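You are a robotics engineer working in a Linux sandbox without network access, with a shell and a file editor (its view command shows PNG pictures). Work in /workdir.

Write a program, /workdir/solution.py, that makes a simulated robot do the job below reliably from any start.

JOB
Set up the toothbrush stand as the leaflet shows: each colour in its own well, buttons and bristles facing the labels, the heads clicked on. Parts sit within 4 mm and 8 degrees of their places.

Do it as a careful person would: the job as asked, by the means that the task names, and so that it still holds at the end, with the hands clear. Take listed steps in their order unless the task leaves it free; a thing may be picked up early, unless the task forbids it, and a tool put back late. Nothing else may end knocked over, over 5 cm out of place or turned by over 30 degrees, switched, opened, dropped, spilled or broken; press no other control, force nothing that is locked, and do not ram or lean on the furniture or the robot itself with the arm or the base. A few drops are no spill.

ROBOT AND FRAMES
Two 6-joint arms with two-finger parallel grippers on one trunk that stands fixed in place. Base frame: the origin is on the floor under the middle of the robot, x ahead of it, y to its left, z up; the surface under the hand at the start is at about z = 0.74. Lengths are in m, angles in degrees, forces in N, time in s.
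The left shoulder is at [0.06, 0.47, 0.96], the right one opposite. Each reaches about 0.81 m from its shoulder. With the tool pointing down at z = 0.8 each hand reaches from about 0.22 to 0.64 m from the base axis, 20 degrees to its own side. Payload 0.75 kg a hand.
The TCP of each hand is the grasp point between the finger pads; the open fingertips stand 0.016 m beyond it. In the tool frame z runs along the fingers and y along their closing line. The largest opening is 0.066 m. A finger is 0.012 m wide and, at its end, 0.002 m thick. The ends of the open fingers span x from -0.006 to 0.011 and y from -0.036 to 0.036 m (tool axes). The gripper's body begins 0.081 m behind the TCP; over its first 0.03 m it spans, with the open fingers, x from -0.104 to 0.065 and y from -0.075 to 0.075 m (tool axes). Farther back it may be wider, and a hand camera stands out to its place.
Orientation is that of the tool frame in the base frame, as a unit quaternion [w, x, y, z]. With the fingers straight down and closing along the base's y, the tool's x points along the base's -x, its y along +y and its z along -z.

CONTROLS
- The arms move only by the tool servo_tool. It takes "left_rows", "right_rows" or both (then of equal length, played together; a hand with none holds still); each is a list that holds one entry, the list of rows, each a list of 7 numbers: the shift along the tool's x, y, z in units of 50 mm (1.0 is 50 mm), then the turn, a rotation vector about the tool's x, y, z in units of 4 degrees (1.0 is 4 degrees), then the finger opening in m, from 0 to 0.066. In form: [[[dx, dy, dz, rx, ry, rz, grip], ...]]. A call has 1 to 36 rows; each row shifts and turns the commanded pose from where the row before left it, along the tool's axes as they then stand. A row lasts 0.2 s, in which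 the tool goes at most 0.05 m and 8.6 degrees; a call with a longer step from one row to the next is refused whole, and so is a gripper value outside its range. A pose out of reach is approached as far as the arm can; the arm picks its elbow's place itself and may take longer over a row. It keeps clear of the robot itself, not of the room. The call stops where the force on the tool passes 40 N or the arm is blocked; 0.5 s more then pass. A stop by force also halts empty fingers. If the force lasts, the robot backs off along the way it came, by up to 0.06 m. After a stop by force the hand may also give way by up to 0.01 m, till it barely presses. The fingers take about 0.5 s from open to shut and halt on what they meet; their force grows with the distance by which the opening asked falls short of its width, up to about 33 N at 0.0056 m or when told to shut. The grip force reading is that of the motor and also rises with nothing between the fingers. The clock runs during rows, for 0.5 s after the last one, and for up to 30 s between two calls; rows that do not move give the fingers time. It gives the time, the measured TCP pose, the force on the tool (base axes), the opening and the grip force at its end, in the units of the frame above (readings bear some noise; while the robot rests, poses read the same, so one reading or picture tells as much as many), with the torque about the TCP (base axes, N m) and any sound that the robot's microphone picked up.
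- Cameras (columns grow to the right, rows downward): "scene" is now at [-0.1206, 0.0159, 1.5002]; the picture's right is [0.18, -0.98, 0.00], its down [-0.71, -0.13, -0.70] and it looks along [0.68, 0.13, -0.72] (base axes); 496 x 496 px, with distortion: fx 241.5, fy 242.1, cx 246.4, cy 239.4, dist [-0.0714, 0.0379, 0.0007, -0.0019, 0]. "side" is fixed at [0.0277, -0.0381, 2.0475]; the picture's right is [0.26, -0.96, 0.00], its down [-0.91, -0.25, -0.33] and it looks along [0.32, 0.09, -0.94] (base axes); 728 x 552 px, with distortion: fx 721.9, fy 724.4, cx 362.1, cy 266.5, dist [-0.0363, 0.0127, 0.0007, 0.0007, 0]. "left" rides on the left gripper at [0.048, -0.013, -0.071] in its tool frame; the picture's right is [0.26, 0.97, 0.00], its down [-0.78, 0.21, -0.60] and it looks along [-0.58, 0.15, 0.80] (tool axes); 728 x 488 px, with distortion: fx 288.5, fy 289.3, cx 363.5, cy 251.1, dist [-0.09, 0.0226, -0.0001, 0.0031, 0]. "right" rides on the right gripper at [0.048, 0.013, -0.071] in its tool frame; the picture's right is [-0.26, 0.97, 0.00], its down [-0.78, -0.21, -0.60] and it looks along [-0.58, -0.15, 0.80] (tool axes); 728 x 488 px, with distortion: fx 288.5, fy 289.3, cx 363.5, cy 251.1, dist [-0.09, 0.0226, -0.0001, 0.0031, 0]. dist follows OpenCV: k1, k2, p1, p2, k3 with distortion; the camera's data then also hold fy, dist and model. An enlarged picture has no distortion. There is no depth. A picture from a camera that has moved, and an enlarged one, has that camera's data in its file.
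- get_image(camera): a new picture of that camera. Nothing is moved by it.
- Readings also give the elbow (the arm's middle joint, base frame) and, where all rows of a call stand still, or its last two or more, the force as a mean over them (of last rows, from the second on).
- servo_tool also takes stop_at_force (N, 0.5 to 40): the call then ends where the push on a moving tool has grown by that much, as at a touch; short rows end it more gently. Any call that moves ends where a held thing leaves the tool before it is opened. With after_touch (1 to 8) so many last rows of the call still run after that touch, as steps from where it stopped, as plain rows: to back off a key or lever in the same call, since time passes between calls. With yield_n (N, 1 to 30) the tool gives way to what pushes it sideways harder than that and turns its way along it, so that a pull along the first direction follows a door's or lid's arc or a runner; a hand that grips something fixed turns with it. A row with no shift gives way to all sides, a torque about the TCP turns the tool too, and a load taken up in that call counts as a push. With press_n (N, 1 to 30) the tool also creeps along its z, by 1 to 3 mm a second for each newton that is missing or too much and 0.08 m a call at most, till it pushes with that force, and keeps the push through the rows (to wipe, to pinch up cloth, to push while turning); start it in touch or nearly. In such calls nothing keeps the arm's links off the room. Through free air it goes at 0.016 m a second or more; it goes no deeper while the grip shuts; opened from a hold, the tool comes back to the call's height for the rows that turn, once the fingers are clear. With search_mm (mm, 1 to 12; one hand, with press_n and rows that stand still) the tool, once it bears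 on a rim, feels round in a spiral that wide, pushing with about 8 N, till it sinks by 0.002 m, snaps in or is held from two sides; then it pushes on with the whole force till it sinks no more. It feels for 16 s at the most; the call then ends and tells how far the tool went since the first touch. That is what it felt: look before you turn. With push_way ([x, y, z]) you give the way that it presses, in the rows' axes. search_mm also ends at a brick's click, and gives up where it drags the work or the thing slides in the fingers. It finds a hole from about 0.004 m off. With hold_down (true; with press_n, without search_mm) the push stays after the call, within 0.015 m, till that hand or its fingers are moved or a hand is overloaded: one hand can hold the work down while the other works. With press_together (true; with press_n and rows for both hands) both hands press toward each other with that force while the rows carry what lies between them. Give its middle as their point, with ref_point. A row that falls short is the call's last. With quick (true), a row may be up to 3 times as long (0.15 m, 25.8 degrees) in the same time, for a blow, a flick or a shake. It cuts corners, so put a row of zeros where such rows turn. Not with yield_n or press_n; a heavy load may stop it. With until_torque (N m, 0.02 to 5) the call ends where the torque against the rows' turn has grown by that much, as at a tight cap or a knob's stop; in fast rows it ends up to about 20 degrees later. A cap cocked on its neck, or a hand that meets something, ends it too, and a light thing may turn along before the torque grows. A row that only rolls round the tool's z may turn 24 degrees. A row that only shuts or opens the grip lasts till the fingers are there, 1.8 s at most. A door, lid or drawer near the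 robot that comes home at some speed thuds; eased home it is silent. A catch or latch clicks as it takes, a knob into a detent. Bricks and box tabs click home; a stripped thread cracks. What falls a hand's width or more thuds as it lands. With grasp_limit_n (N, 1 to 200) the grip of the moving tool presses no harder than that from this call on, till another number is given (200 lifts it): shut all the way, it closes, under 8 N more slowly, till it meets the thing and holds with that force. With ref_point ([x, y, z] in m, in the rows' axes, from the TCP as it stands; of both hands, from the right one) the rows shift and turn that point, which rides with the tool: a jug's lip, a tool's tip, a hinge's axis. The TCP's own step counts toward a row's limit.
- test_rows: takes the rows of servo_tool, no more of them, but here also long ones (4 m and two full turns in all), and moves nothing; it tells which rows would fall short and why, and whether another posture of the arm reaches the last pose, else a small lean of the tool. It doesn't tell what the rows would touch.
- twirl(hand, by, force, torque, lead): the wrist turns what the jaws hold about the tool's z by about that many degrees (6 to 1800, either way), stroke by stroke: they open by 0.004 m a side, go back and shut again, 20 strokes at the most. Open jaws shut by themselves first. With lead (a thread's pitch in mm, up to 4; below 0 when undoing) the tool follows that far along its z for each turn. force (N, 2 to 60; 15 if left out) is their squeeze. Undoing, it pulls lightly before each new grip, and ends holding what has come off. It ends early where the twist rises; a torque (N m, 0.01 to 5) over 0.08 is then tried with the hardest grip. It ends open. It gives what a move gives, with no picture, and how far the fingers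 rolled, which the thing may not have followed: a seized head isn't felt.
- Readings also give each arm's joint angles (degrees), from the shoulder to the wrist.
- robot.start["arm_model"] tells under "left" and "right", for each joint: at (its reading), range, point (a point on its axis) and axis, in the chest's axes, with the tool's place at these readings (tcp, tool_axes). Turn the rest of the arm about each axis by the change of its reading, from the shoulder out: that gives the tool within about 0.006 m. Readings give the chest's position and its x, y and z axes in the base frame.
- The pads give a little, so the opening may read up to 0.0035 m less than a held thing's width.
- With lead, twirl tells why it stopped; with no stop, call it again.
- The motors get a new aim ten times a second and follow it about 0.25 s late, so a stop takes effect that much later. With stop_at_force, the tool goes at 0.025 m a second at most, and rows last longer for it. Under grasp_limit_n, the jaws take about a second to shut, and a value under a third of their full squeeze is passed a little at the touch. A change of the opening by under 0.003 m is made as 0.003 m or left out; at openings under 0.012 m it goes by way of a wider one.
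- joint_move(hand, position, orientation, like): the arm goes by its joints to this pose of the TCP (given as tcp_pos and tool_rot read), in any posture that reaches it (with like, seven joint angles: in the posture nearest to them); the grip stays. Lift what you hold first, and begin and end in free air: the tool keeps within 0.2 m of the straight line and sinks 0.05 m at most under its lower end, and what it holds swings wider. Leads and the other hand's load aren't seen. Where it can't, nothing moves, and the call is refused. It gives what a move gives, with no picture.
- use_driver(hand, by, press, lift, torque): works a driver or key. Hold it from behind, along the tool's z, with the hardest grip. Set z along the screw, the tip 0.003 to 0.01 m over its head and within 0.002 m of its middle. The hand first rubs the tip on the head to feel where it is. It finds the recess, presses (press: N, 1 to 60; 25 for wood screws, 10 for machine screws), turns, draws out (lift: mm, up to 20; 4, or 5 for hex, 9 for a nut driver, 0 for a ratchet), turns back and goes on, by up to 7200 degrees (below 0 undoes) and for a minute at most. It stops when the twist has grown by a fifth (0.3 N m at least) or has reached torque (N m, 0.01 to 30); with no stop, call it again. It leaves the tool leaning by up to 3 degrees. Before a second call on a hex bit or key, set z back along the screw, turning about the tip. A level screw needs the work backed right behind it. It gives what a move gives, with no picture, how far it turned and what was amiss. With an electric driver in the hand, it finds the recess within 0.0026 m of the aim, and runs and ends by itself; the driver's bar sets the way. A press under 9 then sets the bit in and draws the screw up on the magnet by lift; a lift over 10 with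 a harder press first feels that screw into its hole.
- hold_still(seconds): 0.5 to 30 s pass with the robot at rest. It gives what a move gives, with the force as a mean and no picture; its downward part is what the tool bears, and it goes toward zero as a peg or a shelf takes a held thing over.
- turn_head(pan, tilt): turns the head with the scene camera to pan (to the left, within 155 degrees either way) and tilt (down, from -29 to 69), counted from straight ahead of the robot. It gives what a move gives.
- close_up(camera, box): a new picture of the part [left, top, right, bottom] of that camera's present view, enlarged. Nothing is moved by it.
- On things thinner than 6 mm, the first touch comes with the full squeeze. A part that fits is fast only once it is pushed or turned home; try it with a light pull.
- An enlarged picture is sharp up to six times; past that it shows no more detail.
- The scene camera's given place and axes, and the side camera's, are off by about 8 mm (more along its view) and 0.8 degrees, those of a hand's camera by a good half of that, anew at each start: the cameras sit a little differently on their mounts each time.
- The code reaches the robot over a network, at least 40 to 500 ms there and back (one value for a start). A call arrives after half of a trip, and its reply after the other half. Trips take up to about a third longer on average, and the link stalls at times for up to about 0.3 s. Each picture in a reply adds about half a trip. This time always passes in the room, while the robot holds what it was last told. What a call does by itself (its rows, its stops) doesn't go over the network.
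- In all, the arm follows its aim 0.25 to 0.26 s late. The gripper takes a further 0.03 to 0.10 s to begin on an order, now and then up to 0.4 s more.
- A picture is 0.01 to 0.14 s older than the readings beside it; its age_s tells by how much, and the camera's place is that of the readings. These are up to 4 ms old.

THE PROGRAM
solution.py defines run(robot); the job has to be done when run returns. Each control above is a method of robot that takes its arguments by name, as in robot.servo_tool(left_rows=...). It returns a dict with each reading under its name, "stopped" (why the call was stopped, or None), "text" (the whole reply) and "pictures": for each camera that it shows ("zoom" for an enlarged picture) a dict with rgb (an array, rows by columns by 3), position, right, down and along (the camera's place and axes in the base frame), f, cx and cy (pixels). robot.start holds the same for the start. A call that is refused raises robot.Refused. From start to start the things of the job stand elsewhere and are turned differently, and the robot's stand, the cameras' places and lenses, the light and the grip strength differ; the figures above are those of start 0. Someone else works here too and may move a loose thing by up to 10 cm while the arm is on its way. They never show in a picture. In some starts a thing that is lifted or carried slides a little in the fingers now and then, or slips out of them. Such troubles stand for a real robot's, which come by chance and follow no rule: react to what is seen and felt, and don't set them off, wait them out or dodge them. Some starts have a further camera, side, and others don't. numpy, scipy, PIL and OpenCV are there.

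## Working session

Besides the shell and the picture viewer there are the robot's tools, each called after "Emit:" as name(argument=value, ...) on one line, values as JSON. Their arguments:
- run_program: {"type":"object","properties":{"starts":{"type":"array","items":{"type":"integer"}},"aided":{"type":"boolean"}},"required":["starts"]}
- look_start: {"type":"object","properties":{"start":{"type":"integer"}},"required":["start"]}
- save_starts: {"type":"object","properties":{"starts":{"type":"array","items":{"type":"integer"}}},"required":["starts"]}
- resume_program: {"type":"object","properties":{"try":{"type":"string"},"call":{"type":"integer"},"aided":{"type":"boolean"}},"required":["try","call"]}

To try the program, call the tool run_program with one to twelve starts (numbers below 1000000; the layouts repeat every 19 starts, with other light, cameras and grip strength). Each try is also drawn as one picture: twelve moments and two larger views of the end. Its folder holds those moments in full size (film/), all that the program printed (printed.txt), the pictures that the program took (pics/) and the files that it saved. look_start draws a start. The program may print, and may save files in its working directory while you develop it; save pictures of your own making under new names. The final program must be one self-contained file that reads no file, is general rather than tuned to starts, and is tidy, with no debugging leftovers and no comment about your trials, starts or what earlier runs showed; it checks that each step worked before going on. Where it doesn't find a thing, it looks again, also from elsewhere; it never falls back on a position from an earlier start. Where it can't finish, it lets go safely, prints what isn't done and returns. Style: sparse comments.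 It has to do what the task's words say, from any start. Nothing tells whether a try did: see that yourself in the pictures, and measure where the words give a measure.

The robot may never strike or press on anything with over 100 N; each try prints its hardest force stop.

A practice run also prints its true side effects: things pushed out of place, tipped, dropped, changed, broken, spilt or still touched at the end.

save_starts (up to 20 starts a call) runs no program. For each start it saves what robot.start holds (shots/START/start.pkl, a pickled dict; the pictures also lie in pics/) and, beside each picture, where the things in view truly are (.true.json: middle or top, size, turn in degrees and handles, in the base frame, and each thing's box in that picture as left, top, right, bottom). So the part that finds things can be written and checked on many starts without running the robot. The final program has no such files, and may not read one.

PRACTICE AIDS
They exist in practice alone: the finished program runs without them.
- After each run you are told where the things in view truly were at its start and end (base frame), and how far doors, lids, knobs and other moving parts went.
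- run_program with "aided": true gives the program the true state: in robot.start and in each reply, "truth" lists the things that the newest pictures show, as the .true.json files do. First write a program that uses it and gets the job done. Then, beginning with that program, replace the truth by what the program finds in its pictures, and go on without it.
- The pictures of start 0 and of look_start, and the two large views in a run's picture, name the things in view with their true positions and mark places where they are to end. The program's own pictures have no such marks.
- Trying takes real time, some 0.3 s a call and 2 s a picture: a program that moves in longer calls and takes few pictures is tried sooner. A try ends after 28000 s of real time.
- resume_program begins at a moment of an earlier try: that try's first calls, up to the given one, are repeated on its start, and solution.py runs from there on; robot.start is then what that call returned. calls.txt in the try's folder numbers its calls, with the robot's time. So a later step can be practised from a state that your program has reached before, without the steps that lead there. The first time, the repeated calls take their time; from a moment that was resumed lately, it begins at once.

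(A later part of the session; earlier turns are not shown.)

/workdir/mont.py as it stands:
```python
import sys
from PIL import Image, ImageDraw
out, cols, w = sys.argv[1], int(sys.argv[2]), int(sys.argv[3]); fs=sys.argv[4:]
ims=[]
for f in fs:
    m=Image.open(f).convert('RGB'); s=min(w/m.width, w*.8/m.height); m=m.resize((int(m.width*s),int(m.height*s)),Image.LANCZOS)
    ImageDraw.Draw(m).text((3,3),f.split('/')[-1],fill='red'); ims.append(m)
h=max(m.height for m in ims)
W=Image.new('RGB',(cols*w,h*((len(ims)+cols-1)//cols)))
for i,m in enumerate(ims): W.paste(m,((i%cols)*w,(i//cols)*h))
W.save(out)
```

```bash
cd /workdir && cat src/g_plan.py src/h_search.py
```

```text
# ---------------------------------------------------------------- planning grips

TILTS, AZIMUTHS = np.arange(0, 76, 5), np.arange(0, 360, 5)
# For each kind: height of the grip (mm), reach of the fingertips past the axis (mm), squeeze (N), best tilt.
GRIPS = {"timer": (56, 8, 14, 25), "handle": (130, 9, 200, 20), "ring": (0, 4.3, 12, 15),
         "head": (14, 7, 200, 45), "hood": (61, 8, 10, 35)}
FACING = ("handle", "head")
HOVER, SLIDE, RELAY_COST = 15 * MM, 22 * MM, 5.0

Move = namedtuple("Move", "cost part arm grip seat bearing")


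class Grips:
    """All the ways to hold a part, by tilt and azimuth: the tool's pose in the part's frame."""

    def __init__(self, part):
        height, reach, self.squeeze, best = GRIPS[part.kind]
        tilt, radius = TILTS[:, None] + 0.0 * AZIMUTHS, RADIUS[part.kind]
        if part.loose and lean(part.pose) > 45:
            reach = min(reach, radius - 4.5)
        sin, cos = np.sin(np.radians(tilt)), np.maximum(np.cos(np.radians(tilt)), 0.01)
        height = np.maximum(height, 2 + 4.6 * sin + reach * cos)
        self.pad = np.array([3.5, 0, 15.35 - reach]) * MM
        self.poses = shift(z=height * MM) @ slant(AZIMUTHS, tilt) @ shift(*-self.pad)
        clear = np.minimum((radius + 12) / np.maximum(sin, 0.01), (HEIGHT[part.kind] - height + 12) / cos)
        self.backs = self.poses @ shift(z=-(clear + reach) * MM)
        self.width = 2 * radius * MM
        self.cost = ((tilt - best) / 32) ** 2
        if part.kind == "head":  # its stem has eight flats, and rolls if it is held by a corner
            self.cost[:, AZIMUTHS % 45 > 0] = np.inf


class Station:
    """A place where a part is taken up or put down, and what each grip costs there."""

    def __init__(self, cell, part, pose, lift, solids):
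        self.cell, self.part, self.solids = cell, part, solids
        self.grips, self.joints, self.costs = Grips(part), {}, {}
        tools = pose @ self.grips.poses
        for arm in cell.arms:
            q = arm.solve(np.array([tools, pose @ self.grips.backs, shift(z=lift) @ tools]))
            cost = strain(q[0]) + 0.5 * strain(q[1:]).max(0)
            for failed in (tool for user, tool in cell.shunned if user is arm):
                cost += 7 * np.exp(-(((tools - failed) / [0.5, 0.5, 0.5, 0.03]) ** 2).sum((-1, -2)))
            smooth = (abs(q - q[0]) < 50).all((0, -1)) & (abs(tools[..., 2, 1]) < 0.1)
            self.joints[arm], self.costs[arm] = q, np.where(reachable(q).all(0) & smooth, cost, np.inf)

    def check_room(self, margin=3 * MM):
        for arm, cost in self.costs.items():
            good = np.isfinite(cost)
            if good.any():
                at, back, up = self.joints[arm][:, good]
                balls = arm.balls(np.array([at, (at + back) / 2, back, (at + up) / 2, up]), self.grips.width + PLAY)
                body = balls[..., 2 * len(FINGER):, :]
                gap = np.minimum(clearance(balls, self.solids), headroom(body)).min(0)
                cost[good] += np.where(gap > margin, (np.maximum(16 * MM - gap, 0) / (6 * MM)) ** 2, np.inf)
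        return self

    def cheapest(self):
        return min((cost + self.grips.cost).min(initial=99) for cost in self.costs.values())


def source_of(cell, part, solids=None):
    """The station where a part is now; in a hand, it has just the one grip."""
    solids = cell.solids(cell.stack(part)) if solids is None else solids
    station = Station(cell, part, part.pose, part.lift, solids)
    for arm in cell.arms:
        if arm.part is part:
            for cost in station.costs.values():
                cost[:] = np.inf
            station.costs[arm][arm.hold] = 0
            return station
    return station.check_room()


class Seat:
    """Where one of these parts goes on its host, and the heights above that at which it has to find its way in."""

    def __init__(self, parts, host, position, *gates):
        self.parts, self.host, self.T = parts, host, shift(*np.array(position) * MM)
        self.gates, self.entry = [gate * MM for gate in gates], gates[0] * MM
        self.part, self.good = None, False

    @property
    def pose(self):
        return self.host.pose @ self.T

    def goal(self, bearing):
        return self.pose @ turn(2, bearing - yaw(self.pose))

    def solids(self):
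        return self.parts[0].solids(self.pose)

    def jostle(self):
        if isinstance(self.host, Thing):
            self.host.jostle()

    def holds(self, part):
        offset = place(inv(self.pose) @ part.pose)
        return norm(offset[:2]) < 3 * MM and offset[2] < self.entry - 5 * MM

    def station(self, cell, part, more=()):
        beneath = cell.stack(self.host) if self.host in cell.handles else []
        return Station(cell, part, self.pose, self.entry + HOVER, cell.solids([part, *beneath]) + list(more))


def turns(fixed, free, arm):
    """For each yaw of the free station, the cost of the best grip that serves both, with that grip's index."""
    steps = np.arange(len(AZIMUTHS))
    turned = np.moveaxis(free.costs[arm][:, (steps[:, None] + steps) % len(steps)], 1, 0)
    total = (fixed.grips.cost + fixed.costs[arm] + turned).reshape(len(steps), -1)
    return total.min(1), total.argmin(1)


def spots(cell, part, more):
    """Free places on the table to put a part down on, with a cost for being near other things."""
    points = np.array([(x, y, TABLE) for x in np.arange(0.285, 0.6, 0.04) for y in np.arange(-0.3, 0.5, 0.04)])
    gaps = distance(points + 5 * MM * Z, cell.solids([part]) + list(more), 0.09)
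    return [(Seat([part], cell.table, point / MM, 0), ((0.09 - gap) / 0.04) ** 2)
            for point, gap in zip(points, gaps) if gap > 0.035]


def plan_move(cell, part, seat, aside=False, more=()):
    """The next move of a part: into its seat, or to a spot on the table from which it gets there better."""
    source, target = source_of(cell, part), seat.station(cell, part).check_room()
    facing = part.kind in FACING

    def best(goal, station, extra):
        moves = []
        for arm in cell.arms:
            cost, grip = turns(source, station, arm)
            k = (cost + extra).argmin()
            moves.append(Move((cost + extra)[k], part, arm, divmod(grip[k], len(AZIMUTHS)), goal,
                              yaw(goal.pose) + AZIMUTHS[k]))
        return min(moves, key=lambda move: move.cost)

    def relay(spot, extra, station):
        onward = np.min([turns(target, station, arm)[0] for arm in cell.arms], 0).clip(max=60)
        return best(spot, station, (onward if facing else onward.min()) + extra + RELAY_COST)

    move = best(seat, target, np.where(aside | (facing & (AZIMUTHS > 0)), np.inf, 0))
    if move.cost > source.cheapest() + target.cheapest() + RELAY_COST:
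        places = [(spot, extra, spot.station(cell, part, more)) for spot, extra in spots(cell, part, more)]
        hopes = np.array([relay(*option).cost for option in places])
        for i in np.argsort(hopes)[:40]:
            if hopes[i] < move.cost:
                places[i][2].check_room()
                move = min(move, relay(*places[i]), key=lambda option: option.cost)
    return move


def next_seat(cell, seats):
    """The seat to fill first, so that it does not bar the way to the others."""
    costs = {}

    def cost(seat, filled):
        if (seat, filled) not in costs:
            more = [solid for other in filled for solid in other.solids()]
            costs[seat, filled] = seat.station(cell, seat.parts[0], more).check_room().cheapest()
        return costs[seat, filled]

    return min(itertools.permutations(seats),
               key=lambda order: sum(cost(seat, frozenset(order[:i])) for i, seat in enumerate(order)))[0]


# ---------------------------------------------------------------- finding things

WORKTOP = (0.15, 0.85), (-0.5, 0.76)
STRIPS = (-0.5, -0.06), (-0.06, 0.34), (0.34, 0.76)
IN_SEAT = spread([1.5, 1.5, 7], [2, 2, 10])
SEATED = spread([0.9, 0.9, 0.4], [0.6, 0.6, 6])
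PEG_LIFT = 25 * MM
# For each kind: the step of the search (mm), the yaws to try, its paint, and points (mm) that show that paint.
SEARCH = {
    "leaflet": (12, range(-125, -54, 4), "light", [(x, -96 + 0.53 * z, z) for x in (-200, 200) for z in (9, 130, 250)]),
    "stand": (5, range(0, 360, 6), "light", [(x, y, 26) for x in (-104, -52, 0, 52, 104) for y in (-8, 28)]),
    "block": (4, range(0, 180, 6), "wood", [(x, y, 10) for x in (-62, -22, 22, 62) for y in (-14, 14)]),
    "handle": (2.5, [0], None, [(0, 0, z) for z in (45, 55, 65, 75, 85)]),
    "timer": (2.5, [0], "orange", [(0, 0, z) for z in (6, 12, 76, 82)]),
    "ring": (2, [0], None, [(x, y, 8) for x in (-6.5, 6.5) for y in (-6.5, 6.5)]),
    "head": (2, range(0, 360, 45), "light", [(0, 0, z) for z in (6, 14, 22, 30)]),
    "hood": (2.5, [0], "clear", [(0, 0, z) for z in (15, 30, 45, 60, 75)]),
}


def table_grid(step):
    x, y = np.meshgrid(*(np.arange(*span, step) for span in WORKTOP))
    return np.c_[x.ravel(), y.ravel(), np.full(x.size, TABLE)]


GRID = table_grid(0.02)


def around(points, pad, height):
    """Corners of the space over the table round these points."""
    low, high = np.min(points, 0)[:2] - pad, np.max(points, 0)[:2] + pad
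    return np.array(list(itertools.product(*zip(low, high), (TABLE, TABLE + height))))


def on_table(pose, mm, degrees):
    """Covariance of a thing that can slide, turn and roll on the table."""
    up = np.outer(pose[2, :3], pose[2, :3])
    cov = spread(0.1, 0.05) if pose[2, 2] > 0.9 else spread(0.5, 1)
    cov[:3, :3] += (mm * MM) ** 2 * (np.eye(3) - up)
    cov[3:, 3:] += np.radians(degrees) ** 2 * (up + np.outer(Z, Z)) / 2
    return cov


def bearings(thing):
    """The ways a thing may stand on the table, and those it may lie in if it has fallen."""
    ways = list(turn(2, np.array(SEARCH[thing.kind][1], float)))
    if thing.fallen and thing.kind in RADIUS:
        for roll in (0, 90, 180, 270) if thing.kind == "head" else (0,):
            lying = shift(z=RADIUS[thing.kind] * MM) @ turn(1, 90) @ turn(2, roll) @ shift(z=-thing.height / 2)
            ways += list(turn(2, np.arange(0, 360, min(0.8 / thing.height, 20))) @ lying)
    return ways


def unlike(directions):
    """Dislike of views from these directions."""
    return lambda ways: 4 * np.max([np.zeros(len(ways)), *(ways @ way for way in directions)], 0) ** 6


def way_to(camera, thing):
    return unit(place(camera.pose) - apply(thing.pose, Z * thing.height / 2))


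class Search(Cell):
    def __init__(self, robot):
        super().__init__(robot)
        self.doubt, self.refuted, self.labels = {}, [], np.zeros((3, 3))
        for thing in self.things:
            self.wonder(thing)

    def wonder(self, thing):
        """Starts a search: for each place on the table, how likely the thing is there."""
        reach = np.min([norm((GRID - place(arm.mount))[:, :2]) for arm in self.arms], 0)
        self.doubt[thing] = np.where((reach < 0.75) & (GRID[:, 0] < 0.72), 0.1, 0.02)
        if thing.strayed:
            self.doubt[thing] += 3 * np.exp(-(norm((GRID - place(thing.pose))[:, :2]) / 0.13) ** 2)

    def lose(self, thing):
        self.refuted.append((thing.kind, place(thing.pose)))
        thing.fallen |= thing.parent not in (self.table, self.block)
        thing.put(self.table, thing.pose, 0)
        thing.found, thing.faced, thing.strayed = False, thing.kind != "handle", True
        self.wonder(thing)
        for part in self.parts:
            if part.parent is thing and thing is not self.stand:
                self.lose(part)

    def unexplained(self, picture, but=()):
        """The pixels that show neither an arm nor a known thing."""
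        mask, view = np.zeros(picture.size[::-1], np.uint8), inv(picture.camera.pose)
        mask[3:-3, 3:-3] = 1
        out = spokes(np.radians(np.arange(15, 360, 30)))
        for T, size in self.solids(but)[1:]:
            section = np.sign(out) * size[:3] + out * (size[3] + 2 * MM)
            points = apply(view @ T, np.vstack([section + way * Z * (size[2] + 2 * MM) for way in (-1, 1)]))
            if points[:, 2].min() > 0.02:
                cv2.fillConvexPoly(mask, cv2.convexHull(picture.pixels(points).astype(np.int32)), 0)
        balls = self.screens(picture.camera)[1]
        for centre, radius in zip(apply(view, balls[:, :3]), balls[:, 3]):
            if centre[2] > max(0.3 * norm(centre), radius):
                size = int(picture.f * radius / centre[2]) + 4
                cv2.circle(mask, picture.pixels(centre).astype(int).tolist(), size, 0, -1)
        return mask > 0

    def vacant(self, grid):
        """Which places on the table are neither taken nor behind the leaflet."""
        x, y, _ = apply(inv(self.leaflet.pose), grid).T
        behind = self.leaflet.known & (abs(x) < 0.21) & (y > -0.1)
        return ~behind & (distance(grid + 4 * MM * Z, self.solids(), 0.02) > 4 * MM)

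    def scan(self, picture, thing):
        """Poses on the table at which the picture looks like the thing, as (score, pose)."""
        step, _, paint, marks = SEARCH[thing.kind]
        view, grid = inv(picture.camera.pose), table_grid(step * MM)
        grid = grid[picture.holds(picture.pixels(apply(view, grid)))]
        grid = grid[self.vacant(grid)]
        for kind, position in self.refuted:
            if kind == thing.kind and picture.camera is self.camera:
                grid = grid[norm(grid - position) > 15 * MM]
        if not len(grid):
            return []
        free = self.unexplained(picture, [self.leaflet] * (thing.kind in ("handle", "timer")))
        table = np.median(picture.at(picture.image, apply(view, grid[::7])), 0)
        painted = (picture.image - table) @ PAINT[paint or thing.colour] / table.mean()
        painted = free & (painted > (0.028 if paint == "clear" else 0.15))
        found, seen = [], apply(view, grid)
        for bearing in bearings(thing):
            offsets = apply(bearing, np.array(marks) * MM) @ view[:3, :3].T
            likely = grid[picture.at(painted, seen[:, None] + offsets).mean(1) > 0.45]
            patches = np.round(likely[:, :2] / 0.07) @ [1, 100]
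            for patch in np.unique(patches):
                places = likely[patches == patch]
                centre = places.mean(0)
                T = view @ shift(*centre) @ bearing
                rows = thing.outline(place(inv(T)))
                rows = rows[RANDOM.permutation(len(rows))[:70]]
                points = apply(T, rows[:, :3]) + ((places - centre) @ view[:3, :3].T)[:, None]
                blur = 0.6 * step * MM * picture.f / norm(place(T))
                shown = picture.evidence(picture.pixels(points), picture.normals(T, rows)[1], rows, blur)
                counted = picture.at(free, points)
                scores = (shown * counted).sum(1) / np.maximum(counted.sum(1), 0.65 * len(rows))
                found.append((scores.max(), shift(*places[scores.argmax()]) @ bearing))
        return found

    def find(self, thing, pictures):
        """Notes the thing where one of these pictures shows it on the table."""
        guesses = [(score, pose, picture) for picture in pictures
                   for score, pose in self.scan(picture, thing) if score > 0.42]
        before, best, step = thing.pose, (0, None, None), SEARCH[thing.kind][0]
        for score, pose, picture in sorted(guesses, key=lambda guess: -guess[0])[:6]:
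            thing.put(self.table, pose, 0)
            cov = on_table(pose, 0.7 * step, 5) + spread(0.5, 0.7)
            ray = unit(apply(inv(pose), place(picture.camera.pose)))
            cov[:3, :3] += np.outer(ray, ray) * (12 * MM) ** 2
            thing.found = True
            fit = Fit(picture, self.viewer(picture, thing), inv(picture.camera.pose) @ pose, cov)
            thing.found = False
            if fit.quality > 0.65 and fit.count > 16:
                best = max(best, (fit.quality + 0.5 * score, pose, fit), key=lambda option: option[0])
        _, pose, fit = best
        if fit is None:
            thing.put(self.table, before, 0)
        else:
            thing.rest(self.table, pose, on_table(pose, 40, 15), on_table(pose, 6, 12))
            fit.tell(self.belief, self.belief.relate(fit.picture.camera, thing)[1])

    def find_heads(self, camera):
        """Notes the heads that stand on the block's pegs."""
        picture = self.photo(camera, around(self.block.corners(), 0.01, 0.085))
        for peg in shift(np.array(PEGS) * MM, 0, BLOCK_TOP * MM):
            missing = [head for head in self.heads if not head.found]
            taken = any(head.parent is self.block and norm(place(head.T - peg)) < 0.02 for head in self.heads)
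            if taken or not missing:
                continue
            head, before = missing[0], missing[0].pose
            head.rest(self.block, peg, 0, IN_SEAT, PEG_LIFT)
            angle = self.front(picture, head)[0]
            square = abs(wrap(2 * angle)) < 40
            angle = 180 * round(angle / 180) if square else angle
            head.put(self.block, peg @ turn(2, angle), spread([0.5, 0.5, 0.2], [0.3, 0.3, 1 if square else 6]))
            if not self.measure(picture, head):
                head.put(self.table, before, 0)
                head.found = False

    def front(self, picture, part):
        """The turn that brings a handle's button or a head's bristles to where the picture shows them,
        by how much that beats the other turns, and by how much it beats none."""
        start, faced, scores, angles = part.T, part.faced, [], np.arange(0, 360, 6)
        part.faced = True
        for angle in angles:
            part.T = start @ turn(2, angle)
            T = inv(picture.camera.pose) @ part.pose
            rows = self.viewer(picture, part)(T)
            uv, normal, _ = picture.normals(T, rows)
            scores.append((picture.evidence(uv, normal, rows, 0.8 * MM * picture.f / norm(place(T))) - 0.3).sum())
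        part.T, part.faced = start, faced
        return wrap(angles[np.argmax(scores)]), max(scores) - np.median(scores), max(scores) - scores[0]

    def turn_about(self, part, angle):
        A, slot, P = adjoint(turn(2, -angle)), part.slot, self.belief.P
        part.T = part.T @ turn(2, angle)
        P[slot] = A @ P[slot]
        P[:, slot] = P[:, slot] @ A.T
        part.slack = A @ part.slack @ A.T
        part.loosen(spread(0, 5 * Z))

    def view_button(self, handle, side, tried=()):
        """Brings a hand's camera before this side of a handle."""
        points = apply(handle.pose, np.array([(x, 0, z) for x in (-10, 10) for z in (85, 110, 140)]) * MM)
        stale = unlike(tried)
        return self.peer(self.free_arms(), points, lambda ways: stale(ways) + 7 * (1 - ways @ side), but=[handle])

    def inspect(self, handle):
        """Measures a handle in its well from the side of its button."""
        self.withdraw()
        picture = self.photo(self.view_button(handle, -handle.pose[:3, 1]), handle.corners())
        seen = self.measure(picture, handle)
        angle, gain, lead = self.front(picture, handle)
        if seen and gain > 6 and lead > (2.5 if abs(angle) < 20 else 7):
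            self.turn_about(handle, angle)
            self.measure(picture, handle)
        return seen

    def face(self, handle):
        """Finds a handle's button, looking from one side after the other."""
        side, tried = -X if lean(handle.pose) < 45 else Z, []
        for attempt in range(6):
            camera = self.view_button(handle, side, tried)
            picture = self.photo(camera, handle.corners())
            if not self.measure(picture, handle):
                raise Lost(handle)
            angle, gain, _ = self.front(picture, handle)
            if gain > 6:
                self.turn_about(handle, angle)
                handle.faced = bool(gain > 10 or attempt > 0)
                if handle.faced and self.measure(picture, handle):
                    return
                handle.faced, side = False, -handle.pose[:3, 1]
            else:
                tried.append(way_to(camera, handle))
                side = -0.3 * np.mean(tried, 0) * [1, 1, 0]
        raise Setback(f"the {handle.name} does not show its button")

    def comb(self, pictures):
        """Searches these pictures for whatever is missing."""
        for thing in self.things:
            if thing is self.heads[0] and self.block.found and not all(head.found for head in self.heads):
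                self.find_heads(pictures[0].camera)
            if not thing.found and (thing.kind != "head" or thing.strayed or thing.fallen):
                self.find(thing, pictures)
        for picture in pictures:
            points = apply(inv(picture.camera.pose), GRID + 5 * MM * Z)
            seen = picture.holds(picture.pixels(points)) & picture.at(self.unexplained(picture), points)
            seen &= in_sight(place(picture.camera.pose), GRID + 5 * MM * Z, [TRUNK], np.empty((0, 4)))
            for doubt in self.doubt.values():
                doubt[seen] *= 0.3 if picture.camera is self.camera else 0.1

    def seek(self, things, looks=8):
        """Looks for the missing ones of these things: from the head, then with the hands where they may be hidden."""
        if all(thing.found for thing in things):
            return
        self.comb([self.photo(self.camera, around([(0.19, y0), (0.76, y1)], 0, 0.19)) for y0, y1 in STRIPS])
        near, tried = norm(GRID[:, None, :2] - GRID[:, :2]) < 0.09, []
        for _ in range(looks):
            missing = [thing for thing in things if not thing.found]
            if not missing:
                break
            doubt = self.doubt[missing[0]] * self.vacant(GRID)
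            patch = near[(near @ doubt ** 2).argmax()]
            places = GRID[patch & (doubt >= 0.5 * doubt[patch].max())] + 5 * MM * Z
            camera = self.peer(self.free_arms(), places, unlike(tried[-1:]), near=0.28, floor=CRUISE)
            tried.append(unit(place(camera.pose) - places.mean(0)))
            self.comb([self.photo(camera, around(places, 0.05, missing[0].height))])
            self.doubt[missing[0]][patch] *= 0.5
        self.withdraw()

    def absent(self, picture, thing):
        fits = (self.fit(picture, thing, thing.slack * share)[0] for share in (0.03, 0.3))
        return all(len(fit.rows) >= 20 and fit.quality < 0.5 for fit in fits)

    def loose_things(self):
        return [thing for thing in self.things[1:] if thing.found and thing.loose]

    def patrol(self, things):
        """Checks from the head that these things are still there, and by hand where they may hide each other."""
        self.withdraw()
        picture = self.photo(self.camera, np.vstack([thing.corners() for thing in things]))
        for thing in things:
            if thing.known and self.absent(picture, thing):
                if self.absent(self.photo(self.camera, thing.corners()), thing):
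                    if thing.loose or self.verify(thing) is False:
                        self.lose(thing)

    def verify(self, part):
        """Measures a part from close by."""
        camera = self.peer(self.free_arms(), part.corners(), lambda ways: 4 * part.loose * (1 - ways[:, 2]),
                           but=[part], floor=CRUISE)
        seen = self.look(camera, [part])[0]
        self.withdraw()
        return seen

    def read_labels(self, picture):
        marks = [[(x + dx, y, LABEL_Z) for dx in range(-18, 19, 3) for y in (-32, -27, -22)] for x in WELLS[:3]]
        points = apply(inv(picture.camera.pose) @ self.stand.pose, np.array(marks) * MM)
        self.labels += picture.at(picture.image, points).mean(1) @ np.array([PAINT[c] for c in COLOURS]).T

    def calibrate(self, arm):
        """Learns how an arm and its camera truly stand, from its fingers and from views of the stand."""
        tried, good, fingers = [], 0, 0
        while (good < 3 or not fingers) and len(tried) < 7:
            arm.opening = 0.04 + 0.012 * (len(tried) % 2)
            camera = self.peer([arm], self.stand.corners(), unlike(tried), near=0.42 - 0.05 * good,
                               floor=CRUISE + (0.02 if good else 0.05))
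            tried.append(way_to(camera, self.stand))
            fingers += fingers < 2 and self.calibrate_fingers(arm)
            picture = self.photo(camera, around(self.stand.corners(), 0.005 if good else 0.04, 0.03))
            if self.measure(picture, self.stand):
                good += 1
                self.read_labels(picture)
                picture = self.photo(camera, around(self.stand.corners(), 0.2, 0.1))
                for thing in self.loose_things()[1:]:
                    if self.measure(picture, thing) is False:
                        self.lose(thing)
                self.comb([picture])
        self.withdraw()
        if not good:
            raise Lost(self.stand)
        arm.calibrated = True
```

```bash
cd /workdir && P=runs/030_start82/pics; python3 mont.py /tmp/m.png 4 400 $P/569_zoom.png $P/571_zoom.png $P/596_zoom.png $P/598_zoom.png $P/627_zoom.png $P/629_zoom.png $P/657_zoom.png $P/659_zoom.png $P/691_zoom.png $P/693_zoom.png $P/717_zoom.png $P/719_zoom.png; sed -n 560,720p runs/030_start82/calls.txt | awk '{printf "%s:%s:%s ", $1,$2,substr($4,1,1)}'
```

```text
560:1058.1:c 561:1060.2:s 562:1062.7:s 563:1064.0:s 564:1065.6:s 565:1067.7:s 566:1074.2:s 567:1075.2:j 568:1076.6:h 569:1076.9:c 570:1080.4:s 571:1081.5:j 572:1087.6:s 573:1088.7:j 574:1090.0:h 575:1090.3:c 576:1091.9:h 577:1092.2:c 578:1095.3:s 579:1096.4:j 580:1097.5:j 581:1098.5:j 582:1099.6:j 583:1100.7:j 584:1101.7:j 585:1102.8:j 586:1104.5:s 587:1105.8:h 588:1106.2:c 589:1107.9:s 590:1109.4:s 591:1110.8:s 592:1112.3:s 593:1113.7:s 594:1115.2:s 595:1116.7:s 596:1118.1:s 597:1119.6:s 598:1121.0:s 599:1122.5:s 600:1124.0:s 601:1125.6:s 602:1128.0:s 603:1129.4:h 604:1129.7:c 605:1131.5:h 606:1131.9:c 607:1138.4:s 608:1139.4:j 609:1146.1:s 610:1147.2:j 611:1147.5:c 612:1154.6:s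 613:1155.7:j 614:1157.0:h 615:1157.4:c 616:1160.5:s 617:1161.5:j 618:1162.8:h 619:1163.2:c 620:1165.1:s 621:1167.6:s 622:1168.9:s 623:1170.2:s 624:1171.4:s 625:1172.7:s 626:1174.3:s 627:1176.4:s 628:1182.7:s 629:1183.7:j 630:1185.1:h 631:1185.4:c 632:1188.4:s 633:1189.5:j 634:1196.0:s 635:1197.1:j 636:1198.4:h 637:1198.8:c 638:1200.3:h 639:1200.6:c 640:1203.6:s 641:1204.6:j 642:1205.7:j 643:1206.8:j 644:1207.9:j 645:1208.9:j 646:1210.0:j 647:1211.1:j 648:1212.5:s 649:1213.9:h 650:1214.2:c 651:1215.9:s 652:1217.3:s 653:1218.8:s 654:1220.2:s 655:1221.7:s 656:1223.1:s 657:1224.6:s 658:1226.1:s 659:1228.6:s 660:1231.0:s 661:1232.4:h 662:1232.7:c 663:1234.3:h 664:1234.7:c 665:1241.4:s 666:1242.5:j 667:1247.8:s 668:1248.9:j 669:1249.2:c 670:1259.7:s 671:1262.7:s 672:1263.8:j 673:1265.1:h 674:1265.5:c 675:1268.9:s 676:1270.0:j 677:1271.3:h 678:1271.6:c 679:1273.4:s 680:1276.0:s 681:1278.7:s 682:1280.8:s 683:1288.8:s 684:1292.3:s 685:1293.4:j 686:1294.7:h 687:1295.1:c 688:1298.3:s 689:1299.4:j 690:1305.9:s 691:1307.0:j 692:1308.3:h 693:1308.7:c 694:1310.2:h 695:1310.5:c 696:1313.9:s 697:1315.0:j 698:1316.1:j 699:1317.1:j 700:1318.2:j 701:1319.3:j 702:1320.3:j 703:1321.4:j 704:1323.3:s 705:1325.1:s 706:1327.0:s 707:1328.3:h 708:1328.7:c 709:1330.2:h 710:1330.5:c 711:1334.2:s 712:1335.3:j 713:1336.3:j 714:1337.4:j 715:1338.4:j 716:1339.5:j 717:1340.5:j 718:1341.6:j 719:1343.3:s 720:1344.6:h 
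```

View /tmp/m.png

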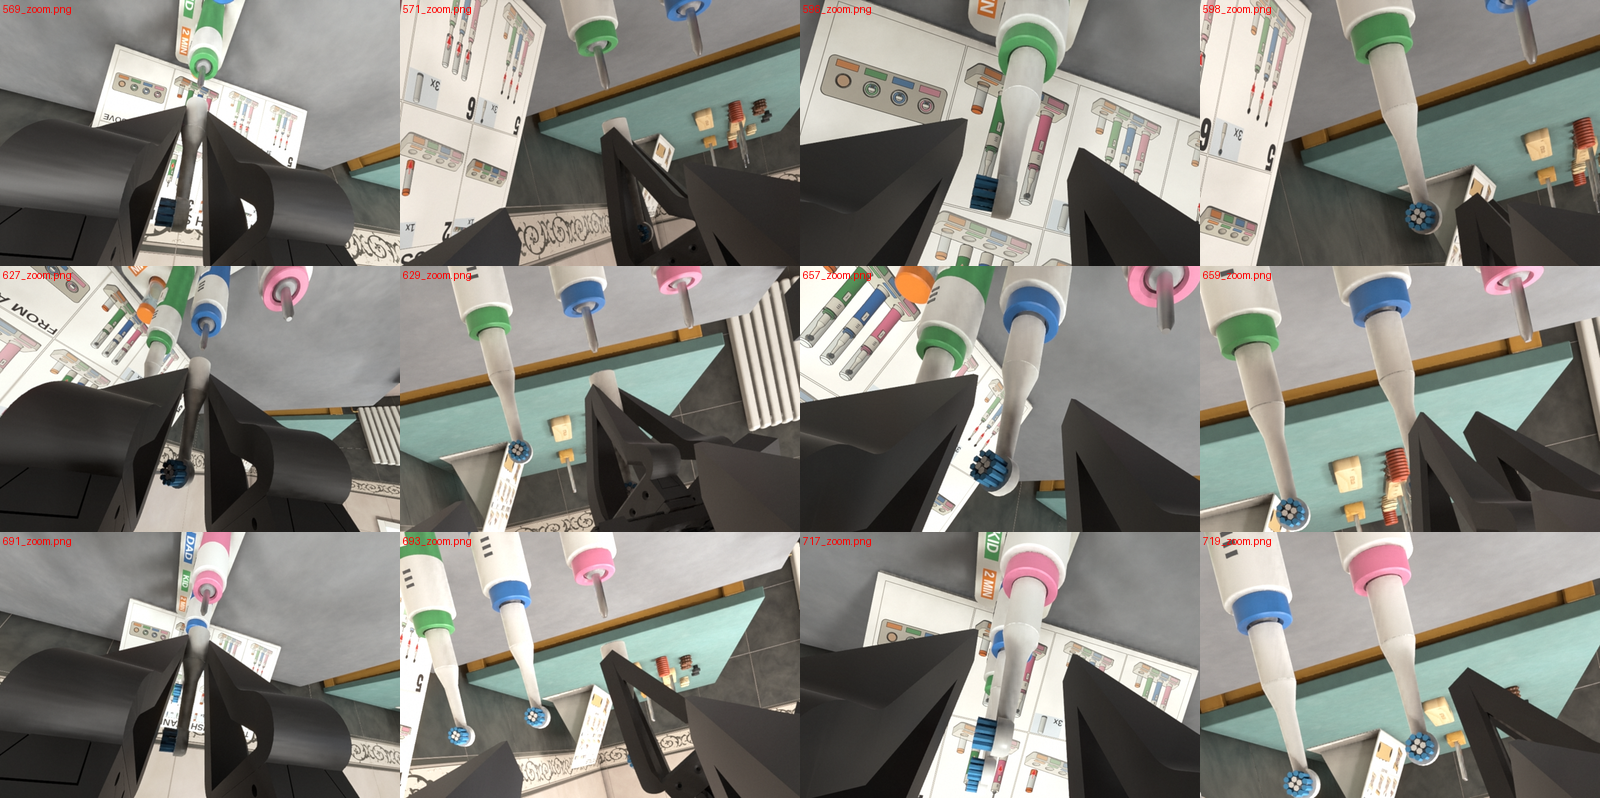

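```bash
cd /workdir && P=runs/030_start82/pics; python3 mont.py /tmp/m.png 2 800 $P/657_zoom.png $P/659_zoom.png $P/693_zoom.png $P/719_zoom.png
```

```text
(no output)
```

View /tmp/m.png

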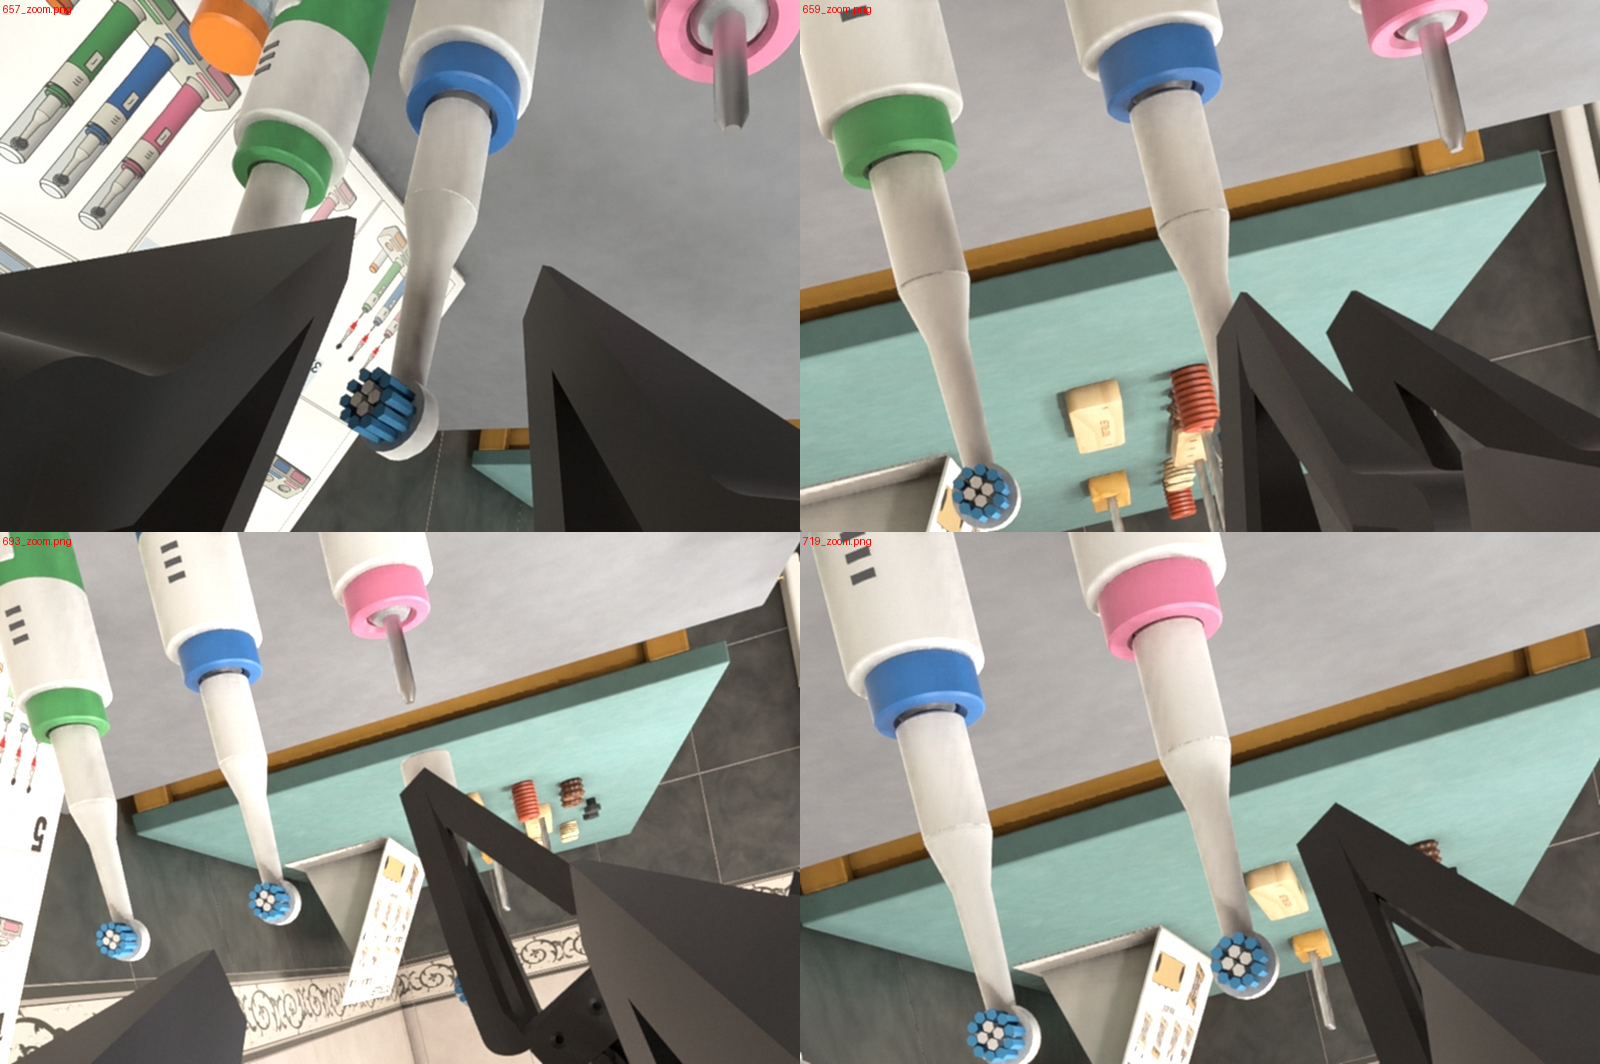

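```bash
cd /workdir && grep -h "PUT head" runs/029_*/log.txt runs/027_*/log.txt | cut -c1-170
```

```text
  PUT head [ 0.1  0.1  0.9 -0.4 -0.1  2.8] askew 0.2  true[ 0.3 -4.3  0.9 -0.8] click
  PUT head [ 0.5  0.8  0.  -0.  -0.   1. ] askew -94.0  true[ 1.3 -3.6  0.   1. ] 
  PUT head [-0.2  0.1  0.2 -0.2  0.   1.2] askew 0.3  true[ 1.4 -4.7  0.2  0.2] click
  PUT head [-0.1 -0.   0.3  0.3 -0.1 -2.2] askew -0.7  true[ 0.6 -5.1  0.1 -1.7] click
  PUT head [-0.2  0.4  0.3 -0.  -0.   0.3] askew 0.4  true[-6.7  8.   0.3 -1. ] click
  PUT head [-0.   0.1  0.1  0.3 -0.1 -0.4] askew -0.4  true[-7.7  7.8  0.1  1.2] click
  PUT head [ 0.4  0.2 -0.  -0.2  0.1  1.5] askew 1.3  true[-8.6  8.   0.1  0.8] click
  PUT head [ 0.4 -0.7 -0.  -0.   0.   1.1] askew -83.1  true[-3.2  3.2 -0.   3.1] 
  PUT head [ 0.6 -0.3  0.2 -0.3  0.3 -0.5] askew -0.3  true[-1.7  2.2  0.7 -1. ] click
  PUT head [ 0.  -0.3  0.2  0.8 -0.3  0.3] askew -0.0  true[-2.5  1.2  0.5 -1.8] click
  PUT head [ 0.6  0.1  0.   0.   0.  -0.7] askew 110.1  true[-0.8  1.3  0.   0.3] 
  PUT head [-0.1  0.6  0.3 -0.  -0.4 -0.9] askew -0.6  true[-1.9  1.7 -0.4 -0.4] click
  PUT head [ 0.1  0.   0.   0.1 -0.1  0.9] askew 1.7  true[ 2.6  0.7 -0.1  0.1] click
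  PUT head [-0.5 -0.1  1.2 -0.4 -0.3 -1.5] askew 0.1  true[ 1.6  0.3  1.2 -0.5] click
  PUT head [ 0.  -0.   0.1  0.1 -0.  -1.8] askew 0.9  true[1.2 0.4 0.3 0.3] click
  PUT head [ 0.   0.1 -0.1  0.  -0.3 -2.3] askew -0.7  true[-1.3 -3.7  0.1 -0.8] click
  PUT head [ 0.   0.2  0.2 -0.4  0.1  1.3] askew 0.3  true[-1.5 -5.4  0.5 -0.8] click
  PUT head [-0.3  0.1  0.3  0.  -0.2  3.6] askew 1.5  true[-0.3 -4.1  0.3 -0.6] click
  PUT head [-0.1  0.   0.1  0.6  0.1  1.2] askew 2.3  true[8.3 1.3 0.2 3. ] click
  PUT head [ 0.  -0.1  0.3  0.4 -0.5 -1.1] askew 0.4  true[8.6 1.4 0.2 0.1] click
  PUT head [-0.1 -0.   0.4  0.3  0.   0.9] askew 1.7  true[8.6 0.6 0.5 0.5] click
  PUT head [ 0.   0.2  0.5  0.  -0.2 -0.9] askew -0.8  true[-5.1  0.6  0.5 -0.4] click
  PUT head [-0.   0.4 -0.   0.4  0.2  2.5] askew 0.6  true[-4.9  0.6  0.  -0. ] click
  PUT head [ 0.2 -0.   0.3  0.3  0.1 -2.4] askew 0.2  true[-4.8  1.6  0.3 -0.4] click
  PUT head [ 0.4  0.2  0.2 -0.3  0.2  1.5] askew 2.5  true[3.  0.7 0.3 0.5] click
  PUT head [ 0.1  0.1  0.2 -0.2 -0.  -1.2] askew -0.8  true[2.4 0.5 0.3 0.2] click
  PUT head [-0.1 -0.   0.1  0.   0.1  0.3] askew 0.2  true[2.1 0.9 0.3 0.2] click
  PUT head [-0.1  0.   0.2  0.1  0.1 -2.2] askew -0.7  true[-2.6  4.1  0.5 -0.2] click
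  PUT head [-0.   0.1  0.9 -0.4  0.1 -2.5] askew -1.3  true[-3.   3.2  0.9 -0.8] click
  PUT head [ 0.  -0.   0.3 -0.1 -0.1 -0.4] askew -1.9  true[-2.   3.8  0.5 -0.4] click
  PUT head [ 0.7  0.6  0.  -0.   0.  -1.8] askew -53.3  true[-1.3  0.4  0.  -1.8] 
  PUT head [-0.2  0.1 -0.  -0.4 -0.2  0.4] askew 0.1  true[-0.4  0.5  0.2 -0.3] click
  PUT head [ 0.4  0.9  0.  -0.   0.  -3. ] askew -54.6  true[-0.7  0.3  0.  -3. ] 
  PUT head [ 0.1 -0.   0.2 -0.2  0.2 -2.6] askew -0.4  true[0.7 0.1 0.3 0.2] click
  PUT head [-0.8  0.1  0.  -0.   0.  -0.5] askew -57.1  true[-0.7  0.8  0.  -0.5] 
  PUT head [-0.1 -0.   0.1  0.2 -0.2  2.6] askew 1.5  true[0.1 0.6 0.1 0.1] click
  PUT head [ 0.   0.1  0.1  0.5 -0.4  0.6] askew 1.1  true[2.4 5.4 0.1 1.5] click
  PUT head [-0.7 -0.3 -0.3  0.2 -0.3  1.6] askew 0.8  true[ 3.1  5.5 -0.2  1.2] click
  PUT head [ 0.  -0.2  0.2 -0.1 -0.3 -1.3] askew 0.9  true[2.9 4.7 0.1 1.3] click
  PUT head [-0.1  0.   0.2  0.4 -0.1 -0.5] askew 0.6  true[ 1.3 -0.8  0.2 -0.1] click
  PUT head [-0.1  0.1  1.1 -0.5 -0.1 -2.2] askew -1.1  true[ 0.3 -0.9  1.  -1.8] click
  PUT head [ 0.3 -0.   0.7 -0.3  0.1  0.2] askew -0.4  true[ 0.9 -0.5 -0.1 -0.1] click
  PUT head [ 0.3  0.2  0.1 -0.3  0.1 -0.6] askew -0.0  true[-2.7  3.5  0.4  0.5] click
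  PUT head [-0.   0.1  0.2  0.1 -0.2 -0.5] askew 1.1  true[-2.7  3.1  0.3  1.7] click
  PUT head [-0.  -0.1  0.3 -0.3 -0.4  2.2] askew 0.9  true[-1.9  3.   0.4  1.4] click
  PUT head [ 0.2  0.2 -0.  -0.  -0.4 -0.4] askew 1.1  true[ 1.7 -1.5 -0.   0.3] click
  PUT head [ 0.2  0.1  0.2 -0.1  0.1 -1.7] askew -1.3  true[ 1.5 -1.1  0.2 -2.1] click
  PUT head [ 0.1  0.3  0.5 -0.  -0.2  1.5] askew 0.9  true[ 2.6 -0.6  0.5  2.1] click
  PUT head [-1.3 -0.4  1.8 -0.8 -0.5  1.7] askew -1.7  true[-7.9  0.9  1.9 -2.4] click
  PUT head [ 0.   0.1  0.  -0.  -0.   0.5] askew -85.8  true[-10.1   0.8   0.    1.5] 
  PUT head [-0.1 -0.   0.1  0.2  0.1  2.9] askew 2.6  true[-8.8  0.1  0.2  3.9] click
  PUT head [-1.5 -0.1  0.  -0.  -0.  -0.2] askew 33.5  true[-7.8 -0.5  0.  -0.2] 
  PUT head [ 0.1  0.   0.2  0.1 -0.4  0.7] askew 1.7  true[-9.  -0.1  0.2  0.1] click
  PUT head [-0.1  0.  -0.1  0.2 -0.2  0.2] askew 0.4  true[3.9 1.2 0.  0.4] click
  PUT head [ 0.1  0.   1.3 -0.  -0.2  0.9] askew 1.3  true[4.1 0.4 1.4 0.3] click
  PUT head [ 0.3  0.2  0.  -0.2  0.1  0.6] askew 0.5  true[3.3 0.5 0.4 0.4] click
  PUT head [-0.3  0.1  1.  -0.5 -0.   0.6] askew 0.2  true[ 8.5 -4.   1.  -0. ] click
  PUT head [ 0.2  0.  -0.   0.   0.   0.1] askew -81.8  true[ 8.5 -2.1 -0.  -0.9] 
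  PUT head [-0.  -0.1  0.   0.1 -0.2 -4.4] askew -0.5  true[ 9.1 -2.5  0.3 -0.7] click
  PUT head [ 1.4  0.5 -0.  -0.   0.   0.1] askew 108.3  true[ 8.5 -1.8 -0.   0.1] 
  PUT head [ 0.1 -0.   0.1 -0.1  0.3 -2.3] askew 0.6  true[ 8.9 -3.1  0.6  0.4] click
  PUT head [ 0.7  0.2 -0.  -0.   0.   0.9] askew -48.1  true[ 4.1 -1.7 -0.  -2.1] 
  PUT head [-0.  -0.2 -0.2 -0.2 -0.1 -1. ] askew 0.6  true[ 4.8 -1.7  0.1 -1.4] click
  PUT head [ 0.4 -0.5 -0.  -0.  -0.  -0.4] askew -54.5  true[ 3.5 -1.5 -0.  -1.4] 
  PUT head [ 0.4  0.4  0.5  0.2 -0.1 -1. ] askew 0.4  true[ 4.6 -1.6  0.6 -1.5] click
  PUT head [-0.7  0.  -0.  -0.   0.  -0.7] askew -54.7  true[ 3.4 -1.2 -0.  -1.7] 
  PUT head [-0.5 -0.3  0.1  0.4 -0.8 -1.6] askew 0.3  true[ 4.9 -1.3  0.2 -0.6] click
  PUT head [ 0.1  0.4  0.1 -0.  -0.   0.2] askew 1.4  true[-1.2 -0.8  0.4  1.1] click
  PUT head [-0.1 -0.1  0.2  0.5 -0.1  0.2] askew 1.3  true[-0.5 -1.2  0.7  0.8] click
  PUT head [-0.3  0.2  1.2  0.2  0.  -0.4] askew 0.0  true[-0.8 -1.4  1.3 -0.4] click
  PUT head [-0.   0.   0.3  0.4 -0.4  1.9] askew 1.8  true[-0.7  6.   0.8  2.5] click
  PUT head [-1.8  1.4  0.   0.   0.  -1.3] askew -113.9  true[1.3 1.6 0.  1.7] 
  PUT head [-0.   0.1  1.2 -0.1  1.   0.4] askew 1.2  true[-0.4  5.2  0.  -0.3] click
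  PUT head [ 0.2 -0.   0.4 -0.1  0.4  1. ] askew 0.7  true[0.3 5.1 0.6 3.3] click
  PUT head [-0.   0.   0.7 -0.1 -0.2 -1.8] askew -0.3  true[ 1.3 -4.5  0.5 -1.2] click
  PUT head [ 0.1  0.8  0.  -0.   0.   1.9] askew -93.2  true[ 1.2 -4.   0.   1.9] 
  PUT head [ 0.2 -0.1  0.3 -0.1  0.1  0.7] askew -0.2  true[ 1.  -4.9  0.2  1. ] click
  PUT head [-0.2  0.1  0.4  0.1 -0.5 -3.8] askew -1.6  true[ 1.1 -4.2  0.3 -2.4] click
  PUT head [ 0.2 -0.1  0.1 -0.   0.4  0.5] askew 0.5  true[-7.5  8.8  0.2  0.1] click
  PUT head [-0.1  0.1  0.2  0.5 -0.3 -2.5] askew -1.6  true[-7.8  7.5  0.2  0.9] click
  PUT head [ 0.2 -0.   0.1 -0.   0.4  1.5] askew 1.7  true[-9.2  7.8  0.2  0.2] click
  PUT head [-0.3 -0.3 -0.  -0.   0.   2.4] askew -81.8  true[-2.7  3.6 -0.   3.4] 
  PUT head [-0.1 -0.4  0.2  0.2  0.3  1.1] askew 1.5  true[-1.5  1.9  0.8  3.7] click
  PUT head [ 1.  -0.1 -0.   0.  -0.  -0.6] askew -59.8  true[-3.3  4.3 -0.   1.4] 
  PUT head [-0.1  0.1  0.1 -0.1 -0.1  0.5] askew 0.1  true[-1.4  3.   0.4 -0.7] click
  PUT head [-0.1  0.1  0.1 -0.2  0.1  1.8] askew -0.3  true[-1.7  2.6  0.3 -2.2] click
  PUT head [-0.2 -0.   0.2  0.2 -0.5  1.1] askew 0.3  true[ 2.6  0.4  0.3 -0.3] click
  PUT head [-0.2 -0.1  0.4  0.7 -0.3  1.4] askew 1.7  true[2.4 0.2 0.6 2.1] click
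  PUT head [ 0.   0.   0.1  0.1  0.1 -0.7] askew -0.4  true[1.4 0.4 0.6 0.9] click
```

```bash
cd /workdir && ls runs/030_start84/pics | grep -v json | sed 's/_zoom.png//' | tr '\n' ' '; echo; awk '{printf "%s", substr($4,1,1)}' runs/030_start84/calls.txt | fold -w 100 | cat -n
```

```text
000_left.png 000_right.png 000_scene.png 000_side.png 010 011 012 013 014 020 022 025 030 032 035 040 042 050 052 055 060 062 064 069 071 075 081 086 097 105 107 125 129 131 137 142 149 153 163 170 172 187 191 200 204 208 212 219 223 233 240 242 259 263 272 275 279 286 290 299 305 307 324 328 337 340 344 349 362 369 371 383 385 396 401 403 408 413 418 427 433 435 447 449 460 464 466 472 476 480 490 497 499 510 512 523 527 529 535 539 549 556 558 571 582 584 590 595 599 610 617 619 630 645 647 652 657 670 676 678 689 702 704 709 714 724 730 732 747 749 760 764 766 772 777 781 790 796 798 812 814 825 829 831 836 840 844 855 861 863 876 878 892 896 898 903 
     1	sssjsjcccccsjhchchcsjhchchcsjhchcsjsjhchchcsjhchchcsjhchcsjcssjhcsjhcssssssjhcsjsjhchcsjjjsssssjjjjs
     2	hcsshchcsjsjcsjhcsjsjhcsjhcssssssjhcsjsjhchcsjjjsjjjjsshcsshcsjsjsjhcsjcsjhcsjhcsjsjhcsjhcssssssjhcs
     3	jsjhchcsjjjssssjjjjsshcsshcsjsjsjhcsjcsjhcsjsjhcsjhcsssssjhcsjsjhchcsjjjsssssjjjjshcsshcsjsjsjhcsjcs
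     4	jhcsjhcssssssssssjhcsjsjhchcsjjjsjjjjshchcsjjjjjjjshcsshchcsjsjcssjhcsjhcssssssjhcsjsjhchcsjjjjjjjsh
     5	chcsjjjjjjjshcsshchcsjsjcsjhcsjhcsssssssjhcsjsjhchcsjjjjjjjshchcsjjjjjjjshcsshchcsjsjcsjhcsssssssjhc
     6	sjsjhchcsjjjssjjjjshcssssssssshchcsjsjcssjhcsjhcssssssssjhcsjsjhchcsjjjjjjjshcssssssssssssshchcsjsjc
     7	sjhcssssssssssjhcsjsjhchcsjjjjjjjshcsssssssssshchcsjsjcssjhcssssssjhcsjsjhchcsjjjssjjjjssshchcsjjjjj
     8	jjshcsshchcsjsjcssjhcsjhcssssssjhcsjsjhchcsjjjjjjjssshchcsjjjjjjjshcsshchcsjsjcsjhcsjhcsssssssjhcsjs
     9	jhchcsjjjjjjjssshchcsjjjsssjjjjshcsshchcsjsjc
```

```bash
cd /workdir && P=runs/030_start84/pics; python3 mont.py /tmp/m.png 3 530 $P/582_zoom.png $P/645_zoom.png $P/702_zoom.png $P/584_zoom.png $P/647_zoom.png $P/704_zoom.png
```

```text
(no output)
```

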